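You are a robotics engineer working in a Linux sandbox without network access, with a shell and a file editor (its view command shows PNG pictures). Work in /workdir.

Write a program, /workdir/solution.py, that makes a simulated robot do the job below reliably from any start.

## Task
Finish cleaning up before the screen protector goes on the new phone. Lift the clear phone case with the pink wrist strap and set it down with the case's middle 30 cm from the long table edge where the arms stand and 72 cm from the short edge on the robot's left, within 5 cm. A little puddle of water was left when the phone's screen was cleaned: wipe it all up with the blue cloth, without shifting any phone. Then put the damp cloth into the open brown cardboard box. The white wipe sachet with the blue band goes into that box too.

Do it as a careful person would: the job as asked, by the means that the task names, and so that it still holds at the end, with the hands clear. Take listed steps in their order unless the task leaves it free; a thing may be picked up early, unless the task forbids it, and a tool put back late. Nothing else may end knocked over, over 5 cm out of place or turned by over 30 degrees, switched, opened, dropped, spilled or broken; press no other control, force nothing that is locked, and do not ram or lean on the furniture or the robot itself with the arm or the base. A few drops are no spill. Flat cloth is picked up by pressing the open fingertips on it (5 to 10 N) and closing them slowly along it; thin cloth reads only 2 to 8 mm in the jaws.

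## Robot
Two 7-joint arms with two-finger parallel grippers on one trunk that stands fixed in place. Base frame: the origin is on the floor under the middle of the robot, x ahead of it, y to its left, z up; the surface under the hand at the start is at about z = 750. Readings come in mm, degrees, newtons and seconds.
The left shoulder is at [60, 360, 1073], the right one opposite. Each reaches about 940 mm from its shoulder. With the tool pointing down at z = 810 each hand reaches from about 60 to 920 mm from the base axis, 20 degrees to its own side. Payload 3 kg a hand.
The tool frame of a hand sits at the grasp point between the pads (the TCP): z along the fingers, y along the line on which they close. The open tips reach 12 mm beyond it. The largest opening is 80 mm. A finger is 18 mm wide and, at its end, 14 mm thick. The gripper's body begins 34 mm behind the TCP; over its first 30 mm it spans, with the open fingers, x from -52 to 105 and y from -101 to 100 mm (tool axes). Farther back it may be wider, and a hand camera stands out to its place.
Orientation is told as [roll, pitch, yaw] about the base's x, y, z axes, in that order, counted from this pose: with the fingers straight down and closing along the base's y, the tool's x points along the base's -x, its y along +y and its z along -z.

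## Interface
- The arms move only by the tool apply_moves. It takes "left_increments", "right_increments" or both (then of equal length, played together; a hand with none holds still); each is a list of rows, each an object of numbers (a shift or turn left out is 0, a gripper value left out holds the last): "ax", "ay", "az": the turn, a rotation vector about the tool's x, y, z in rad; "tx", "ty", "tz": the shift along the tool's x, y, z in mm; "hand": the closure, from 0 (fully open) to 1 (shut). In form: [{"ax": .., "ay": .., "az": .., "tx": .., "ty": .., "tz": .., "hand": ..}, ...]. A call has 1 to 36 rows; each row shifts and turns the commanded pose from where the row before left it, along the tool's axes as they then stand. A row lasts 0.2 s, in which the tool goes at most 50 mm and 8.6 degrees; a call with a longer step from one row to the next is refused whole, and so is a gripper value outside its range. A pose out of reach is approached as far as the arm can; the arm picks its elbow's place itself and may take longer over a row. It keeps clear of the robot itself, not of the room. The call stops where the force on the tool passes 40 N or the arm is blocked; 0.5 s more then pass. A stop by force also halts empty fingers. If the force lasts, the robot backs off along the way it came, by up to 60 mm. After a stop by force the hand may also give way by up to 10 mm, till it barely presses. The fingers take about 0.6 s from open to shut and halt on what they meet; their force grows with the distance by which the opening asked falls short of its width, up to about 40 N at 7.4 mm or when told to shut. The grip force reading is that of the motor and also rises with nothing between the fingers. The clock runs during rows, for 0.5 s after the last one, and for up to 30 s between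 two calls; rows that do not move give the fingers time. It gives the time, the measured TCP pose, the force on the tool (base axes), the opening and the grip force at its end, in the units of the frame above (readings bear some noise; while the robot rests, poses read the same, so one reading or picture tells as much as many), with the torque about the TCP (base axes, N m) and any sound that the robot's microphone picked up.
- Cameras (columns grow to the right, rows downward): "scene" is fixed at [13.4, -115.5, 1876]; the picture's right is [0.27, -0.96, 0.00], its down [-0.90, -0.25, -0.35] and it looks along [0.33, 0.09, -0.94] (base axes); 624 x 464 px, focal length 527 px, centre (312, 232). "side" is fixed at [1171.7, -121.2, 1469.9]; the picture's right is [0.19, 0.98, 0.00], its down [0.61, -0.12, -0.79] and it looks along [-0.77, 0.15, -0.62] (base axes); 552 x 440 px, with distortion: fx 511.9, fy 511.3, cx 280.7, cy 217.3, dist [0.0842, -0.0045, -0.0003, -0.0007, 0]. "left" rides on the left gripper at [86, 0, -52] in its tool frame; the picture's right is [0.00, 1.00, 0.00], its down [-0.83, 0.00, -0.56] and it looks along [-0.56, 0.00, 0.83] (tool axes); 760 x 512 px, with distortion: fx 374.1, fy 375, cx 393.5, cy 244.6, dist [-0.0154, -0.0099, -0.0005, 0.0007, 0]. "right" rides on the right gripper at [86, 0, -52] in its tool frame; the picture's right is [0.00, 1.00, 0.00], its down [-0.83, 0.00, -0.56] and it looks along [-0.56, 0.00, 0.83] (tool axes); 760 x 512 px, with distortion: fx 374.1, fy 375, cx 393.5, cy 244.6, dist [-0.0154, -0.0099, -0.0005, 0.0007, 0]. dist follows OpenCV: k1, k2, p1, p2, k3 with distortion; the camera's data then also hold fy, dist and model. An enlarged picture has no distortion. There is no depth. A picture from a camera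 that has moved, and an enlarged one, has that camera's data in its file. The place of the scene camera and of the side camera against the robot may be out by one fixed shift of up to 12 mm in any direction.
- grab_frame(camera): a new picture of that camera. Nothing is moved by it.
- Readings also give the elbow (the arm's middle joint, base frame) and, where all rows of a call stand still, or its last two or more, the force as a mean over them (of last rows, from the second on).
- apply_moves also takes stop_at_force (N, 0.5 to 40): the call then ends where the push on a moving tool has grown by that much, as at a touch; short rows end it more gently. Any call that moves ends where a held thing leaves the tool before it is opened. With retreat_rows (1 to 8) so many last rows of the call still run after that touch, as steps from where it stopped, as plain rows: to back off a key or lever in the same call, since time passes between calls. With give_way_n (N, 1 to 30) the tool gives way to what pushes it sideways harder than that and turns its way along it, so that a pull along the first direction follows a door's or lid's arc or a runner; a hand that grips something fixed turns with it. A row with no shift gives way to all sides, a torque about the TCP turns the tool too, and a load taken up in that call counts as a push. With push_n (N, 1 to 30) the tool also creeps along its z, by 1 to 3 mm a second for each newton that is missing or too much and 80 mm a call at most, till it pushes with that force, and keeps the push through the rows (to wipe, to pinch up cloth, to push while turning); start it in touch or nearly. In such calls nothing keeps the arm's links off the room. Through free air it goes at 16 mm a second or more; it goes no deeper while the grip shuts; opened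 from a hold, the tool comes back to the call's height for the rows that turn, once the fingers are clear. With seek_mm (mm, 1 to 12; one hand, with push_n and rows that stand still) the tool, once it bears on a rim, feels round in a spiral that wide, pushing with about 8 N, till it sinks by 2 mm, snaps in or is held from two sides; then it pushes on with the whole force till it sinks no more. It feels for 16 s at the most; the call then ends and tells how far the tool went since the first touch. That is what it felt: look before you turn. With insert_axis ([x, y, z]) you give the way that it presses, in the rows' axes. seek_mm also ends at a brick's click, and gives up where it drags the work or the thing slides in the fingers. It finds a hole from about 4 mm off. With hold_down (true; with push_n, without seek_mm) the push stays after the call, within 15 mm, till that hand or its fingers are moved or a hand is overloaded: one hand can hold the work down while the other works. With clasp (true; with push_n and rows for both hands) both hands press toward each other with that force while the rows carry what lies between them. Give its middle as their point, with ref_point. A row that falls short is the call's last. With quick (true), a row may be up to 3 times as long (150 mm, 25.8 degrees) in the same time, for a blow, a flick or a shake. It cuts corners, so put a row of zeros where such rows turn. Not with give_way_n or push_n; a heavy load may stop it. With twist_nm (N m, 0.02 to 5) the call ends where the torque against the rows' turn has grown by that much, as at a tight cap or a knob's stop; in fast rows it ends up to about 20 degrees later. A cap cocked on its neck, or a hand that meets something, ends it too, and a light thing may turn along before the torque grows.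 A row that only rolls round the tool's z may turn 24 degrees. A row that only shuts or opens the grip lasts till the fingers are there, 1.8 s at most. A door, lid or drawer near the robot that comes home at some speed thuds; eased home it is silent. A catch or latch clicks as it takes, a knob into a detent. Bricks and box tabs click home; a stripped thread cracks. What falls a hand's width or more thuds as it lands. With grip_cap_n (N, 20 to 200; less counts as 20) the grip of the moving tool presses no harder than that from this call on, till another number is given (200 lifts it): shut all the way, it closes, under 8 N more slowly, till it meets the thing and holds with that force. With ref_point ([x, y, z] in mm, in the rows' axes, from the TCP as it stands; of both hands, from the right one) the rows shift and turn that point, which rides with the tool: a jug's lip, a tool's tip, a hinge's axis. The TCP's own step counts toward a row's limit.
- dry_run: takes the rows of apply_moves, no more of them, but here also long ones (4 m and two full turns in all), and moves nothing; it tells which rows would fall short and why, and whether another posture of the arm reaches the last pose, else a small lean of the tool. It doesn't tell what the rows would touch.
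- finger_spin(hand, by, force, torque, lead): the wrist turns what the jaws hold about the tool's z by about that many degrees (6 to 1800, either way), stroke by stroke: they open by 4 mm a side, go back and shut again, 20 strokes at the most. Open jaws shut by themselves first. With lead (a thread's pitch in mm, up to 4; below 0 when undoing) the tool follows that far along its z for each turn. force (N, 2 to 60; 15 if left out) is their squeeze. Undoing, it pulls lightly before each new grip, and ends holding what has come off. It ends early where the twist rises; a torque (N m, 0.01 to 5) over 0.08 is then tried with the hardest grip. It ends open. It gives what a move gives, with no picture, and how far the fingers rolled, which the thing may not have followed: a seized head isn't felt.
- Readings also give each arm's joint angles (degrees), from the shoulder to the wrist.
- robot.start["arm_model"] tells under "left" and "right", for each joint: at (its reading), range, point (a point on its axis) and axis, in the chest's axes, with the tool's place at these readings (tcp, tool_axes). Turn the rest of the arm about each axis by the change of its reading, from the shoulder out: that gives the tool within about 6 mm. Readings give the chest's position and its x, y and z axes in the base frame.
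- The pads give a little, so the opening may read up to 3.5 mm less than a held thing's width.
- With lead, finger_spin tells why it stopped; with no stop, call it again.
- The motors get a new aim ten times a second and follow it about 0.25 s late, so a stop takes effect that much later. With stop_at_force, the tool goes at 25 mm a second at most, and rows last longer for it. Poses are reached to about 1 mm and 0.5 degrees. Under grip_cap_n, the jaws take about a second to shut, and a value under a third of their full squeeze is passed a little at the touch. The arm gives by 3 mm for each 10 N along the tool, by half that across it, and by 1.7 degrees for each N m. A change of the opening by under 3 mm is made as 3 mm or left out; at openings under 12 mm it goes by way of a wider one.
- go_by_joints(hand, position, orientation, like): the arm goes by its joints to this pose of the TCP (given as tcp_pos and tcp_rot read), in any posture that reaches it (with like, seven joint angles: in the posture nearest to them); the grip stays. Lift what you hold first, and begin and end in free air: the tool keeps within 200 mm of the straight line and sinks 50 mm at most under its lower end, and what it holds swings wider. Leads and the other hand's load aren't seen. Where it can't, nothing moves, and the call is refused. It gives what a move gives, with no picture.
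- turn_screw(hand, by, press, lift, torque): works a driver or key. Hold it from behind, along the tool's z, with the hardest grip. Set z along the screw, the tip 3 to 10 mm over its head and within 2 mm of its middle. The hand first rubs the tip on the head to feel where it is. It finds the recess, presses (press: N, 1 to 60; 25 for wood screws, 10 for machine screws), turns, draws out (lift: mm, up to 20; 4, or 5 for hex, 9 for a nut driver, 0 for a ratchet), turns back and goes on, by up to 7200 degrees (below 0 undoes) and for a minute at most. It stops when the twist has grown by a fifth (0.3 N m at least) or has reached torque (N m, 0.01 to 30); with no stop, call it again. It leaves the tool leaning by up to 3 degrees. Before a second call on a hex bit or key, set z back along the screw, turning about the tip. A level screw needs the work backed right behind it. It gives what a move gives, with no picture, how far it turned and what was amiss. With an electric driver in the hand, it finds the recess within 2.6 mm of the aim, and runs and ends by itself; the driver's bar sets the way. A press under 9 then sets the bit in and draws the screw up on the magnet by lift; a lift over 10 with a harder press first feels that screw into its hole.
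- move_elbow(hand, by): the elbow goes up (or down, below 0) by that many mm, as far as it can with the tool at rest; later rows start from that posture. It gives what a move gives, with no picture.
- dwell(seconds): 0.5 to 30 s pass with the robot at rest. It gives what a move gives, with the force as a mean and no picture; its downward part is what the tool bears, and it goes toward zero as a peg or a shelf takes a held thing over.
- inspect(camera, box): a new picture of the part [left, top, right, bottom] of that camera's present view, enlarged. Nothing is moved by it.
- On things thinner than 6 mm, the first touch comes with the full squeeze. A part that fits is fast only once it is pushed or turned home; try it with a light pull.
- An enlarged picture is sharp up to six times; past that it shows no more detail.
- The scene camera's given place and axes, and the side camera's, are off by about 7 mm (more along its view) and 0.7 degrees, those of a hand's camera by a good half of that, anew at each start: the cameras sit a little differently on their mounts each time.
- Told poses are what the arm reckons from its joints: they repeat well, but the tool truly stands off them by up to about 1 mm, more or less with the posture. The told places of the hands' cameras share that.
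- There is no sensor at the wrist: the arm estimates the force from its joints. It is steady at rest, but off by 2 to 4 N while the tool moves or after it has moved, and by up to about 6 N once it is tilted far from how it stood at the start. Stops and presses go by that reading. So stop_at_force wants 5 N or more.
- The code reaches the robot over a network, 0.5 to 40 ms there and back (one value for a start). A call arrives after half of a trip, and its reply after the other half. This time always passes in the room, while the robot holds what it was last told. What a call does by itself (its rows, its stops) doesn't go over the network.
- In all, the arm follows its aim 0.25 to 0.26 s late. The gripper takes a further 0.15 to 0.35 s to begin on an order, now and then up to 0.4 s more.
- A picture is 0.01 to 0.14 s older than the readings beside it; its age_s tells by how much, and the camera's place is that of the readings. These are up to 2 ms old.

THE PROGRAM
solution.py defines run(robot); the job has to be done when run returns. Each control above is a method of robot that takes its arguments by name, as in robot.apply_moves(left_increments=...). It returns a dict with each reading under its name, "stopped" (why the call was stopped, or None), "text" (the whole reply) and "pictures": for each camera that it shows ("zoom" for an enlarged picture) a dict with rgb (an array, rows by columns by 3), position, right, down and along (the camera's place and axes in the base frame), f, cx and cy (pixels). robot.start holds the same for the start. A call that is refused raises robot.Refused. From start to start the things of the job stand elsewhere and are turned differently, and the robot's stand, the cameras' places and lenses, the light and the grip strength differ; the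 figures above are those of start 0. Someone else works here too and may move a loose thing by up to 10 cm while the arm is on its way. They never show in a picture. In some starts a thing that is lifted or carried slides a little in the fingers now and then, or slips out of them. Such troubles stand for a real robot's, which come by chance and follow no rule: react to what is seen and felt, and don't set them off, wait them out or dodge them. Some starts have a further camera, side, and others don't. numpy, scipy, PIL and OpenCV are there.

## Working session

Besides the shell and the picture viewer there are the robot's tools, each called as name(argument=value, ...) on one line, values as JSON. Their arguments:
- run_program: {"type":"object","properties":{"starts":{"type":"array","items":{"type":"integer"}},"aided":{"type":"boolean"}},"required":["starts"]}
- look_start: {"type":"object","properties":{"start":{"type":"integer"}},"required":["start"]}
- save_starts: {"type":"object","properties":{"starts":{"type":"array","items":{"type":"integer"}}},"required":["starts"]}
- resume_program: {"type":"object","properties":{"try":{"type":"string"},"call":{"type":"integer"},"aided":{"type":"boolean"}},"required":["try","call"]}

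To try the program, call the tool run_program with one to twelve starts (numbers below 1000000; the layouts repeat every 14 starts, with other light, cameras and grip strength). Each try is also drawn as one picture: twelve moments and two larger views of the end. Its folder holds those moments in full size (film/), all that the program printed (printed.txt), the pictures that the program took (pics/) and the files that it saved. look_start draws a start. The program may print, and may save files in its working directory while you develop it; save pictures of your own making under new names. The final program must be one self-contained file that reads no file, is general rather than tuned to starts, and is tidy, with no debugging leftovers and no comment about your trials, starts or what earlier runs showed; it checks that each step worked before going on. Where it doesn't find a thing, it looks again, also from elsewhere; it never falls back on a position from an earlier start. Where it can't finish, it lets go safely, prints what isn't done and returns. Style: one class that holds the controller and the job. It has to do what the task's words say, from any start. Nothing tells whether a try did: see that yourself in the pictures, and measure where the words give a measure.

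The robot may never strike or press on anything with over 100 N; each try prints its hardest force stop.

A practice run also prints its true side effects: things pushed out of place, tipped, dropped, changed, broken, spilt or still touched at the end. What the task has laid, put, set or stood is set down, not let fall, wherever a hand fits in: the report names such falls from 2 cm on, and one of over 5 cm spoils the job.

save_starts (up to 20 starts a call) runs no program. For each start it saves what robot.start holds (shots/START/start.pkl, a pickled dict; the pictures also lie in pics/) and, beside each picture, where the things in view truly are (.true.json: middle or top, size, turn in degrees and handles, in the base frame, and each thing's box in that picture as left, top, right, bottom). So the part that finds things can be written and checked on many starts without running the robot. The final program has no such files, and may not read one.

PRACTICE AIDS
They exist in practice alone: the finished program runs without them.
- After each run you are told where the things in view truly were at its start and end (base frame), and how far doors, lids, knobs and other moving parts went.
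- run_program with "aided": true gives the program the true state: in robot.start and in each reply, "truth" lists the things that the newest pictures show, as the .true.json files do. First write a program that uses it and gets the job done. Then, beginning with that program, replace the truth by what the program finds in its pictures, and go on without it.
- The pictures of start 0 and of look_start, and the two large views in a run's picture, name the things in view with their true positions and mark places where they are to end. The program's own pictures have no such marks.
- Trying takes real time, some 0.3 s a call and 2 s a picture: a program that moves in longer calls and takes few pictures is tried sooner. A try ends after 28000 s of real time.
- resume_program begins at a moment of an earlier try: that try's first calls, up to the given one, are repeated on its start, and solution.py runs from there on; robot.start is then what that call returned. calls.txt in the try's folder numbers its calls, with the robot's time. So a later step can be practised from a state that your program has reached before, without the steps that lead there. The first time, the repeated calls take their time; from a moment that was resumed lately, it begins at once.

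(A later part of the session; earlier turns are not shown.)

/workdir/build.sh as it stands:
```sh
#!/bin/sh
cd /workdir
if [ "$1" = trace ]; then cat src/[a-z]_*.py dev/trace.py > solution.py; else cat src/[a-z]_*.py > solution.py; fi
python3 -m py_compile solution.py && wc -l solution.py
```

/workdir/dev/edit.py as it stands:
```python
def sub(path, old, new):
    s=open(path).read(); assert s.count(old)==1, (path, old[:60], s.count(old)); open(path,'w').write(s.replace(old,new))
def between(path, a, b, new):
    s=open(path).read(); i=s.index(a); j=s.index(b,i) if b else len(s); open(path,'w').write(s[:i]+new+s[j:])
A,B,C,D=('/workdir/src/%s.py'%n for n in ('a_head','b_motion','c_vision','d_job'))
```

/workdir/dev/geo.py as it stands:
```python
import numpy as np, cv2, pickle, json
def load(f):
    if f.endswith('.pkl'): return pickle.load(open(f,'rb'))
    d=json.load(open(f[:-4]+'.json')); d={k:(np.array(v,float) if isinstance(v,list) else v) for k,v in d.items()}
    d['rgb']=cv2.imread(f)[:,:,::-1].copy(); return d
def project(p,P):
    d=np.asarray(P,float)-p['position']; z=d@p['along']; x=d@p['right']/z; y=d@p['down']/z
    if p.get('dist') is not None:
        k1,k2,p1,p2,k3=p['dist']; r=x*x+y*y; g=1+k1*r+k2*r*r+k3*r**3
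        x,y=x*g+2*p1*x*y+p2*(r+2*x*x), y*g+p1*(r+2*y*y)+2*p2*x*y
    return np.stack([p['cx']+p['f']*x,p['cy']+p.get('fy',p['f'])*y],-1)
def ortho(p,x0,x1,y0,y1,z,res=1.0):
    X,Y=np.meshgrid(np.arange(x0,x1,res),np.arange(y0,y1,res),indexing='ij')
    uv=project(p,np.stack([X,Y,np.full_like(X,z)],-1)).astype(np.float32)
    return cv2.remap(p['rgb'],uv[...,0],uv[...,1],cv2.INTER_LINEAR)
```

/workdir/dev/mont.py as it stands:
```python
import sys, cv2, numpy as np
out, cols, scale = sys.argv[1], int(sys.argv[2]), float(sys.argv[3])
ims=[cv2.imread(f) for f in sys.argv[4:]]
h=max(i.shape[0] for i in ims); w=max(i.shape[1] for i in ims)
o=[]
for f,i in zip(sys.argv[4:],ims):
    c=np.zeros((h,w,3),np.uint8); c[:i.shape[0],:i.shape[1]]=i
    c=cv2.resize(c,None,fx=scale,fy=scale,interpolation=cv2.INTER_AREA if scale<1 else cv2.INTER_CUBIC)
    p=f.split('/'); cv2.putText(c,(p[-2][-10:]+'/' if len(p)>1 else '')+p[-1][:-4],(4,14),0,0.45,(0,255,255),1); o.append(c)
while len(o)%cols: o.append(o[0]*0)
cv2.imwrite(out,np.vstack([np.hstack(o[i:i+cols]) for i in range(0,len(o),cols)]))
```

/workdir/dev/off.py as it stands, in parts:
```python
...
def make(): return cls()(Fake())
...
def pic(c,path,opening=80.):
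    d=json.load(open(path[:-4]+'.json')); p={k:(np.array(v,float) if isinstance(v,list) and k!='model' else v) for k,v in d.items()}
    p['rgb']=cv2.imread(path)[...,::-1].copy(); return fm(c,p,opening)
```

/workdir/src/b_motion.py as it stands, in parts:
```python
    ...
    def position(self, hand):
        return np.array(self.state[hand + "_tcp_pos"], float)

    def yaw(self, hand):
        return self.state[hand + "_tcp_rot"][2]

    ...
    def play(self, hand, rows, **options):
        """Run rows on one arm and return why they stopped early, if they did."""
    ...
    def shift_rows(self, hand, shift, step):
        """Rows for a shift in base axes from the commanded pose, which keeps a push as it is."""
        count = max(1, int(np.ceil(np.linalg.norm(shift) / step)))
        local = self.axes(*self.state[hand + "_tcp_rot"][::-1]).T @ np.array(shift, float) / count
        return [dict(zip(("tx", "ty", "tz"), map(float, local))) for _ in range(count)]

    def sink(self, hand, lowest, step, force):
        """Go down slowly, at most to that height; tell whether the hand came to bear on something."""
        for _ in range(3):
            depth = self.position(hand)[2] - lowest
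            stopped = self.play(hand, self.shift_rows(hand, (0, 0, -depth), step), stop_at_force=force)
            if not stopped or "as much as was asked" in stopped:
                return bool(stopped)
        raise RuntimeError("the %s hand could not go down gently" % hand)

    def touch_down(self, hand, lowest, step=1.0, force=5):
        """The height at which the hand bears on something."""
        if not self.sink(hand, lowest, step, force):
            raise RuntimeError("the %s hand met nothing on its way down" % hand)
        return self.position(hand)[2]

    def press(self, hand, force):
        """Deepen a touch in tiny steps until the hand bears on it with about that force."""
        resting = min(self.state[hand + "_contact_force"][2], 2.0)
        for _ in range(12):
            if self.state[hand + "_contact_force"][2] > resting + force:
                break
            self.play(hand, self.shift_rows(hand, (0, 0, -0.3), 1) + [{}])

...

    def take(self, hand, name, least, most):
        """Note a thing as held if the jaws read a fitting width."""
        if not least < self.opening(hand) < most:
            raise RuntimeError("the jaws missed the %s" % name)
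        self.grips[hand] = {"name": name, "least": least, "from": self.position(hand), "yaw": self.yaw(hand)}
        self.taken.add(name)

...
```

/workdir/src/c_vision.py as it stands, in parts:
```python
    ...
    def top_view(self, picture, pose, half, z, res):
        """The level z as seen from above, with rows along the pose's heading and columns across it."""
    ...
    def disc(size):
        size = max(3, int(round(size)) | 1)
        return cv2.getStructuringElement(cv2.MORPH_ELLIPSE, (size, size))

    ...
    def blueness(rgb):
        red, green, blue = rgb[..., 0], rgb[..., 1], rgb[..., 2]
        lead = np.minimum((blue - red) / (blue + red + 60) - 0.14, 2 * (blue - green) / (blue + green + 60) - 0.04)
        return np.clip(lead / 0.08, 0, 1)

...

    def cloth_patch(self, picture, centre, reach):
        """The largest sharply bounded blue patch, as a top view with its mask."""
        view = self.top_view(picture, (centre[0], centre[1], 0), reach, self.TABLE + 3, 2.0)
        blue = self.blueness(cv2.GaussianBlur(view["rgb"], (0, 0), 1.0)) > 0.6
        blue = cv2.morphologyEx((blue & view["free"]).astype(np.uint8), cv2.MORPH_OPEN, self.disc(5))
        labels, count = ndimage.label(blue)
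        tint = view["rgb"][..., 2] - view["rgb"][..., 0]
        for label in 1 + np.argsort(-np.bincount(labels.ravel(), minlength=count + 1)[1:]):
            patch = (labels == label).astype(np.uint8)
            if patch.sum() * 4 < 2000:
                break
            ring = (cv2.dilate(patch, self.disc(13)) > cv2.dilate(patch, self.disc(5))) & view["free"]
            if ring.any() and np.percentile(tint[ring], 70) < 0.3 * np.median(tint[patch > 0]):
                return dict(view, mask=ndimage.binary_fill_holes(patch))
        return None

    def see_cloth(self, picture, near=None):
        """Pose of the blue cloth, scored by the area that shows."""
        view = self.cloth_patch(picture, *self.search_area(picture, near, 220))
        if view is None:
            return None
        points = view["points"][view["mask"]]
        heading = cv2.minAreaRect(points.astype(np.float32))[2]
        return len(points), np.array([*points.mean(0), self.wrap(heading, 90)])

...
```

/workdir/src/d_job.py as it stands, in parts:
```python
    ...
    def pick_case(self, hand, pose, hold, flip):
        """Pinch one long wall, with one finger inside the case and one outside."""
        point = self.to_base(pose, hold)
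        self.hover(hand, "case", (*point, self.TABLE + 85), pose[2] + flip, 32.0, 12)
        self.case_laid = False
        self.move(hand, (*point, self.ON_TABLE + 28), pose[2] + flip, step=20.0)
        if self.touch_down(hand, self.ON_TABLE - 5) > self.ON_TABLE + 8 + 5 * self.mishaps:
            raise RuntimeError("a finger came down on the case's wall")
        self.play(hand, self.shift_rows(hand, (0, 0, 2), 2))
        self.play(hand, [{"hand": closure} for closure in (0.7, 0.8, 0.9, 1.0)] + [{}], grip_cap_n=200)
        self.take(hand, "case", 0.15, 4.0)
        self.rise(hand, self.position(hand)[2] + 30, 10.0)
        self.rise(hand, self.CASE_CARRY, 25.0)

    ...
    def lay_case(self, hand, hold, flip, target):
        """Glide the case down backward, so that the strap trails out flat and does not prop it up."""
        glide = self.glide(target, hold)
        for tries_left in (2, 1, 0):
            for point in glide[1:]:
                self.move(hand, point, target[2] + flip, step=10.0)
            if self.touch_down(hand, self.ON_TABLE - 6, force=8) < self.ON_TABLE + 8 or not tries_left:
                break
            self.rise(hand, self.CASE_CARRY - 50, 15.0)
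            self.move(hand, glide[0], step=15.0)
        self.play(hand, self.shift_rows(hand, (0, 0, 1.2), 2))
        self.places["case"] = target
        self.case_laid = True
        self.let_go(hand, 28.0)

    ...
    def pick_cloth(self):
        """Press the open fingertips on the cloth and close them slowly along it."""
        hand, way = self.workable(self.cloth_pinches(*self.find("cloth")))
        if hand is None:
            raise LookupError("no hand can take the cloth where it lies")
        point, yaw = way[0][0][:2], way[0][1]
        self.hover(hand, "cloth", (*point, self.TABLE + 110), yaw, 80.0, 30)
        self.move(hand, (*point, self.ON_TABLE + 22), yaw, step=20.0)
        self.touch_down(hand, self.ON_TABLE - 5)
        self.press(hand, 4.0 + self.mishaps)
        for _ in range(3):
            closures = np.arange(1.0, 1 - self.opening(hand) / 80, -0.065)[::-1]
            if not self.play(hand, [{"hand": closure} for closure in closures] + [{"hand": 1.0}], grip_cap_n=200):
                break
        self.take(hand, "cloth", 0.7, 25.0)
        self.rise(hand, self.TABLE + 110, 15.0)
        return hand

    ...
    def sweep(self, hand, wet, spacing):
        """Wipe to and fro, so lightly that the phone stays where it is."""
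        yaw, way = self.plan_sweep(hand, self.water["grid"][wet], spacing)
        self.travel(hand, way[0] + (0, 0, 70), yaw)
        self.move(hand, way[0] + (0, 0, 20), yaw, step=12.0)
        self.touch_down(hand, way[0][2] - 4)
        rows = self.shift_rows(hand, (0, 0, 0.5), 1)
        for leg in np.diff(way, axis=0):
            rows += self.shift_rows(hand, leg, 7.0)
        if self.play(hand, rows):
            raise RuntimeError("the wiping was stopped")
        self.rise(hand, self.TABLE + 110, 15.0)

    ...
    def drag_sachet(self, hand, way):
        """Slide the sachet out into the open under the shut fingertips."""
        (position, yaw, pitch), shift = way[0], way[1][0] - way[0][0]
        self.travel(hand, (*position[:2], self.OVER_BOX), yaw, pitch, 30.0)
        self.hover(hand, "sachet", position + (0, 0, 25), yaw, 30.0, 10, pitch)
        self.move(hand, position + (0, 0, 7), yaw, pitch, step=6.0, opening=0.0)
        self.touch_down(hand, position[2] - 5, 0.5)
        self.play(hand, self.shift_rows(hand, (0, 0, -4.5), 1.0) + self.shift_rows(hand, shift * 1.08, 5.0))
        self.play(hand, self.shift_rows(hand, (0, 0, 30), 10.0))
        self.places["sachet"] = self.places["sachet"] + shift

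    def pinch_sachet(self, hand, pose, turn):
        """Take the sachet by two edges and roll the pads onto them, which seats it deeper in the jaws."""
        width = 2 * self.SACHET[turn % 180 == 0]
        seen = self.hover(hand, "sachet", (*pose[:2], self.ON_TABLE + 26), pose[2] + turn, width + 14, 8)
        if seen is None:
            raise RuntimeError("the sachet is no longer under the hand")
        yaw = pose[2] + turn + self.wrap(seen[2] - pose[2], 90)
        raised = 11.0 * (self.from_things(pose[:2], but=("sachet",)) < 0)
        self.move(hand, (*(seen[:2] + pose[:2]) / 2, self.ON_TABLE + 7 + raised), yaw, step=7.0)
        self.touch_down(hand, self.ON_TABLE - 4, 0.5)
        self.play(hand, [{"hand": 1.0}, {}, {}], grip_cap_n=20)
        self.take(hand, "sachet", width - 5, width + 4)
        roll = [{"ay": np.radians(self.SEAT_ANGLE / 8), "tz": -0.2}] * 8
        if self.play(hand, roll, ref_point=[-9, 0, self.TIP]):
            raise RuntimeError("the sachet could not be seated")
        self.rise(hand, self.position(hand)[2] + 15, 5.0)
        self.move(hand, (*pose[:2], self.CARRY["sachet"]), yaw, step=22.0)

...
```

View /workdir/view/m2.png

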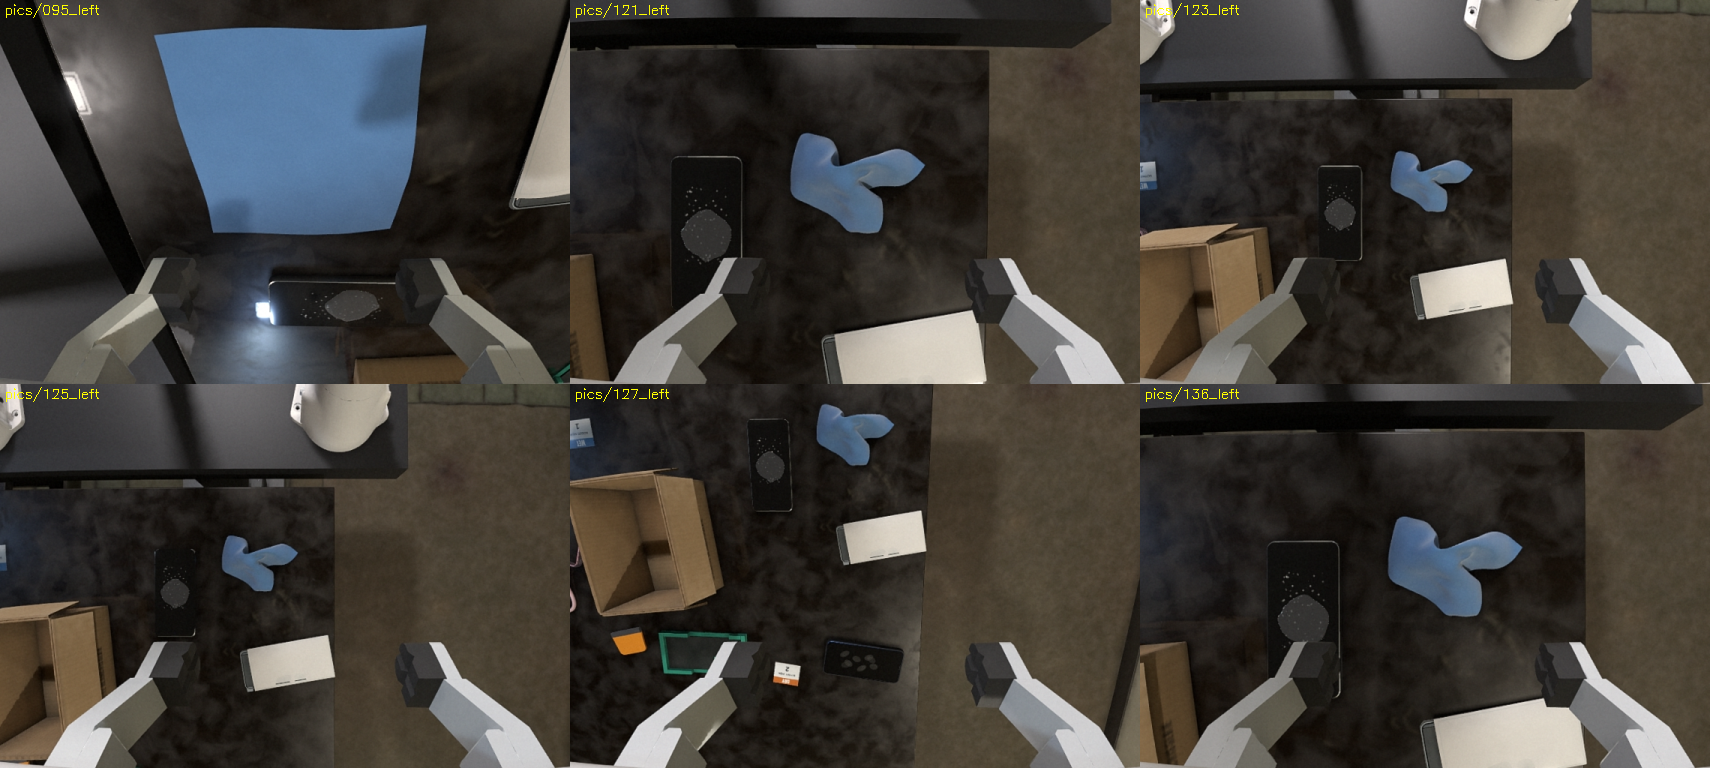

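```bash
cd /workdir; python3 - <<'EOF'
exec(open('dev/edit.py').read())
between(C,'    def cloth_patch(','    def see_cloth(','''    def cloth_patch(self, picture, centre, reach):
        """The largest sharply bounded blue patch, as a top view with its mask; its folds may be paler."""
        view = self.top_view(picture, (centre[0], centre[1], 0), reach, self.TABLE + 3, 2.0)
        rgb = cv2.GaussianBlur(view["rgb"], (0, 0), 1.0)
        tint = rgb[..., 2] - rgb[..., 0]
        deep = self.blueness(rgb) > 0.3
        for blue, least in ((tint > 0.07 * (rgb[..., 2] + rgb[..., 0] + 60), 3300), (self.blueness(rgb) > 0.6, 2000)):
            labels, count = ndimage.label(cv2.morphologyEx(np.uint8(blue & view["free"]), cv2.MORPH_OPEN, self.disc(5)))
            for label in 1 + np.argsort(-np.bincount(labels.ravel(), minlength=count + 1)[1:]):
                patch = np.uint8(labels == label)
                if patch.sum() * 4 < least:
                    break
                ring = (cv2.dilate(patch, self.disc(13)) > cv2.dilate(patch, self.disc(5))) & view["free"]
                if (ring.any() and deep[patch > 0].mean() > 0.25 and np.median(tint[patch > 0]) > 25
                        and np.percentile(tint[ring], 70) < 0.3 * np.median(tint[patch > 0])):
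                    return dict(view, mask=ndimage.binary_fill_holes(patch))
        return None

''')
sub(B,'''                return bool(stopped)
''','''                return bool(stopped) or self.position(hand)[2] > lowest + 3
''')
sub(B,'''    def take(self, hand, name, least, most):
        """Note a thing as held if the jaws read a fitting width."""
''','''    def take(self, hand, name, least, most):
        """Note a thing as held if the jaws read a fitting width; a thin one is held till they are shut."""
''')
sub(B,'{"name": name, "least": least, "from": self.position(hand), "yaw": self.yaw(hand)}','''{"name": name, "least": least if least > 2 else 0.15,
                            "from": self.position(hand), "yaw": self.yaw(hand)}''')
sub(D,'self.take(hand, "cloth", 0.7, 25.0)','self.take(hand, "cloth", 1.2 if self.mishaps < 2 else 0.3, 25.0)')
EOF
cat > dev/t17.py <<'EOF'
import sys; sys.path.insert(0,'dev')
from off import *
c=make()
# all wide pictures of several runs: where is a cloth reported, against the flat cloth's true place
import collections
for d in sys.argv[1:]:
    txt=open(d+'/printed.txt').read(); t=json.loads(txt.split('table ')[-1].split(' clock')[0]) if 'table ' in txt else None
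    c.table=np.array(t)
    out=collections.Counter()
    for f in sorted(glob.glob(d+'/pics/*_left.png')+glob.glob(d+'/pics/*_right.png')):
        p=pic(c,f)
        if p['along'][2]>-0.93: continue
        r=c.see_cloth(p)
        if r: out[(int(round(r[1][0]/20)*20),int(round(r[1][1]/20)*20),int(r[0]*4/1000))]+=1
    print(d[5:],' '.join('%d,%d:%dk*%d'%(*k,v) for k,v in out.items()))
EOF
python3 dev/t17.py runs/027_* runs/026_* runs/023_start{5,10,9}
```

```text
027_start103 400,320:24k*3 400,240:5k*2 380,320:23k*2 460,320:5k*1 400,320:23k*1
027_start106 340,220:23k*2 360,220:19k*1 340,200:19k*1 360,200:17k*1 340,220:24k*1 400,220:6k*1 340,220:22k*2 540,-120:5k*1
027_start107 340,220:24k*1 360,220:21k*1 360,200:18k*2 360,220:20k*1 400,220:6k*1 340,220:22k*1 340,220:23k*2
027_start108 380,280:24k*1 400,260:24k*1 400,220:13k*1 400,220:14k*1 400,260:23k*2 460,260:6k*1 400,280:22k*1 460,260:4k*1 400,280:23k*1 520,-100:7k*1 560,-100:2k*1
027_start11 400,220:24k*1 400,220:23k*3 400,200:19k*1 400,200:21k*1 460,220:5k*1 400,220:22k*1
027_start110 380,220:24k*2 400,200:20k*2 400,220:24k*3 440,220:6k*1 400,220:22k*1
027_start2 340,220:22k*1 360,220:19k*1 340,200:20k*1 360,200:18k*1 340,200:23k*1 400,220:7k*1 340,220:20k*1 400,220:5k*1 340,220:21k*2 340,200:8k*27 340,200:9k*14 340,180:8k*3 340,180:7k*1 340,200:10k*4 360,200:7k*2 340,180:9k*1 360,180:6k*1 360,200:6k*1
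027_start6 340,320:24k*1 360,300:20k*1 360,260:2k*1 400,320:6k*1 340,320:23k*3 560,-40:2k*1
026_start1 340,220:23k*1 360,220:21k*3 340,200:19k*1 360,200:19k*1 400,220:6k*1 340,220:22k*2
026_start13 400,320:24k*1 400,320:23k*3 400,260:5k*1 400,240:4k*1 460,320:5k*1 400,320:22k*1
026_start3 400,260:24k*2 400,220:11k*1 400,220:12k*1 460,260:5k*1 380,260:23k*1 400,260:23k*2 580,-120:4k*1
026_start4 340,260:24k*1 360,260:20k*1 340,220:9k*1 360,220:9k*1 360,260:17k*1 400,260:5k*1 340,280:22k*1 340,260:23k*2
026_start6 340,320:24k*2 360,300:20k*1 340,260:2k*1 400,320:7k*1 340,320:23k*3 560,-20:7k*1
026_start7 400,320:24k*4 400,260:4k*1 420,260:2k*1 460,320:6k*1 380,320:23k*1 620,-60:6k*1
023_start5 400,320:24k*1 400,320:23k*4 400,260:6k*1 400,240:4k*1 440,320:5k*1 380,320:23k*1 360,320:9k*3 360,340:8k*1
023_start10 400,260:23k*2 400,240:11k*1 400,240:10k*1 400,260:22k*2 460,260:6k*1 400,280:20k*1 400,280:22k*1 420,280:7k*1 540,-100:5k*3 540,-100:4k*1
023_start9 340,220:24k*2 360,220:20k*1 340,200:21k*1 360,200:18k*1 360,220:21k*1 400,220:5k*2 340,220:23k*2 320,220:24k*1
```

```bash
cd /workdir; ./build.sh trace; awk 'length>120' src/*.py; python3 dev/mont.py view/m1.png 4 0.8 runs/027_start*/final.png; cat > dev/odd.sh <<'EOF'
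#!/bin/sh
# only the unusual lines of each trace
cd /workdir
for d in runs/$1_start*; do echo "== ${d#runs/}: $(grep -c 'survey' $d/trace.txt) surveys; scr $(grep check_screen $d/trace.txt | sed 's/.*-> //; s/mm2//; s/, /,/g' | tr '\n' ' ') td $(grep 'touch_down ->' $d/trace.txt | awk '{printf "%s ", $4}') open $(grep 'take(' $d/trace.txt | awk '{printf "%s ", $NF}')"
grep -e '! [^m]' -e 'can_follow' -e 'stop:' -e 'clings -> True' -e 'in_box.*False' -e 'reach' -e fallen $d/trace.txt | grep -v 'hover_over' | sed 's/RuntimeError//; s/, /,/g; s/the force on the tool.* limit//' | cut -c1-150; done
EOF
chmod +x dev/odd.sh; dev/odd.sh 027 | grep -v "not found"
```

```text
1455 solution.py
== 027_start103: 1 surveys; scr 2526 [449.3,147.5,-0.6]  0 [449.3,147.5,-0.6]   td 762.5 762.9 763.5 773.7 762.6  open 1.1 1.6 49.1 
132 stop: row 1 (left hand):  a 79.9 [-0.3,1.3,2.0] 763.4
== 027_start106: 1 surveys; scr 2421 [401.2,51.4,-0.6]  0 [401.2,50.4,-1.2]   td 762.7 762.9 763.5 774.0 762.3  open 1.1 1.6 49.1 
== 027_start107: 1 surveys; scr 2392 [400.4,51.8,-0.0]  0 [400.4,51.8,-0.0]   td 763.5 765.0 763.6 774.4 767.8 762.3  open 1.1 2.2 54.0 
128 stop: row 2 (left hand):  a 79.9 [1.8,-0.8,2.4] 763.9
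== 027_start108: 1 surveys; scr 2370 [450.5,103.0,-0.0]  0 [451.5,103.0,-0.0]   td 762.5 770.4 762.0 763.1 774.1 762.5  open 1.1 1.5 2.5 54.1 
79 ! touch_down ('the left hand met nothing on its way down') {'left': ([469.1,-302.2,761.7],1.1),'right': ([408.9,-630.3,1170.8],80.0)}
== 027_start11: 1 surveys; scr 2381 [449.8,51.3,0.6]  0 [449.8,51.3,0.0]   td 762.7 763.7 764.0 765.1 763.4 773.8 767.0 762.3 764.9 762.5 767.4 762.3  open 1.0 1.2 1.9 49.2 49.2 49.2 
306 ! play ('the sachet slipped out of the fingers') {'left': ([409.0,629.0,1168.8],79.9),'right': ([474.9,-141.3,910.1],0.0)}
314 has_fallen_in(sachet) -> False
359 ! play ('the sachet slipped out of the fingers') {'left': ([409.0,629.0,1168.8],79.9),'right': ([527.6,-125.4,909.8],0.0)}
366 has_fallen_in(sachet) -> False
== 027_start110: 1 surveys; scr 2028 [451.6,49.9,0.0]  463 [451.6,50.9,0.6]  0 [451.6,49.9,0.0]   td 764.7 765.4 762.5 764.7 763.6 789.8 773.4 762.4  open 1.3 1.0 2.7 49.0 
332 ! hover ('the sachet has been moved') 
365 ! play ('the sachet slipped out of the fingers') {'left': ([411.3,629.6,1169.2],80.0),'right': ([585.9,-132.4,910.1],0.0)}
373 has_fallen_in(sachet) -> True
== 027_start2: 9 surveys; scr  td 763.1 768.1 765.5 763.7 762.6  open 0.9 0.9 0.9 54.2 
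68 ! play ('the case slipped out of the fingers') {'left': ([409.7,629.4,1169.6],80.0),'right': ([576.7,174.6,911.0],0.0)}
174 stop: row 2 (left hand):  a 80.0 [-1.6,-0.4,3.4] 763.5
209 ! play ('the cloth slipped out of the fingers') {'left': ([342.5,218.0,859.5],0.6),'right': ([409.0,-630.1,1169.1],80.0)}
309 shows_in_box(cloth) -> False
309 has_fallen_in(cloth) -> False
364 shows_in_box(cloth) -> False
364 has_fallen_in(cloth) -> False
418 can_follow(right) -> False
== 027_start6: 1 surveys; scr 2452 [400.6,150.3,0.6]  0 [397.6,148.3,0.0]   td 764.5 764.8 765.2 763.4 773.2 762.2  open 1.1 1.1 1.9 54.0 
62 ! play ('the case slipped out of the fingers') {'left': ([597.1,362.9,904.0],0.0),'right': ([409.1,-630.2,1168.5],80.2)}
```

View /workdir/view/m1.png

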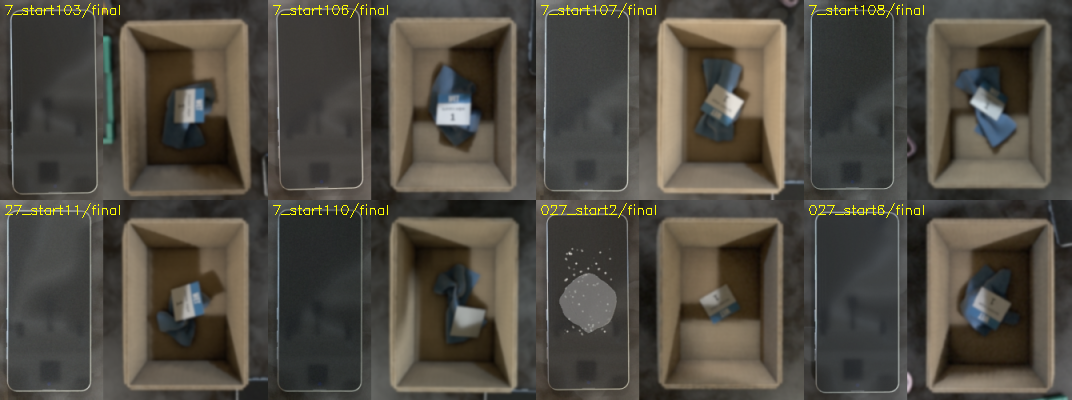

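```bash
cd /workdir; grep -n "touch_down" src/*.py; python3 - <<'EOF'
exec(open('dev/edit.py').read())
between(B,'    def touch_down(','    def press(','''    def touch_down(self, hand, expected, step=1.0, force=5):
        """The height at which the hand bears on something; a touch well above the expected one is felt twice."""
        for again in (False, True):
            if again:
                self.play(hand, self.shift_rows(hand, (0, 0, 2), 2))
            if not self.sink(hand, expected - 5, step, force):
                raise RuntimeError("the %s hand met nothing on its way down" % hand)
            if self.position(hand)[2] < expected + 5:
                break
        return self.position(hand)[2]

''')
sub(D,'self.touch_down(hand, self.ON_TABLE - 5) > self.ON_TABLE + 8','self.touch_down(hand, self.ON_TABLE) > self.ON_TABLE + 8')
sub(D,'self.touch_down(hand, self.ON_TABLE - 6, force=8)','self.touch_down(hand, self.ON_TABLE - 1, force=8)')
sub(D,'        self.touch_down(hand, self.ON_TABLE - 5)\n','        self.touch_down(hand, self.ON_TABLE)\n')
sub(D,'self.touch_down(hand, way[0][2] - 4)','self.touch_down(hand, way[0][2])')
sub(D,'self.touch_down(hand, position[2] - 5, 0.5)','self.touch_down(hand, position[2], 0.5)')
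sub(D,'self.touch_down(hand, self.ON_TABLE - 4, 0.5)','self.touch_down(hand, self.ON_TABLE, 0.5)')
sub(C,'''            labels, count = ndimage.label(cv2.morphologyEx(np.uint8(blue & view["free"]), cv2.MORPH_OPEN, self.disc(5)))
''','''            blue = cv2.morphologyEx(np.uint8(blue & view["free"]), cv2.MORPH_OPEN, self.disc(5))
            labels, count = ndimage.label(blue)
''')
EOF
./build.sh trace
```

```text
src/b_motion.py:140:    def touch_down(self, hand, lowest, step=1.0, force=5):
src/d_job.py:181:        if self.touch_down(hand, self.ON_TABLE - 5) > self.ON_TABLE + 8 + 5 * self.mishaps:
src/d_job.py:224:            if self.touch_down(hand, self.ON_TABLE - 6, force=8) < self.ON_TABLE + 8 or not tries_left:
src/d_job.py:277:        self.touch_down(hand, self.ON_TABLE - 5)
src/d_job.py:349:        self.touch_down(hand, way[0][2] - 4)
src/d_job.py:436:        self.touch_down(hand, position[2] - 5, 0.5)
src/d_job.py:450:        self.touch_down(hand, self.ON_TABLE - 4, 0.5)
1461 solution.py
```

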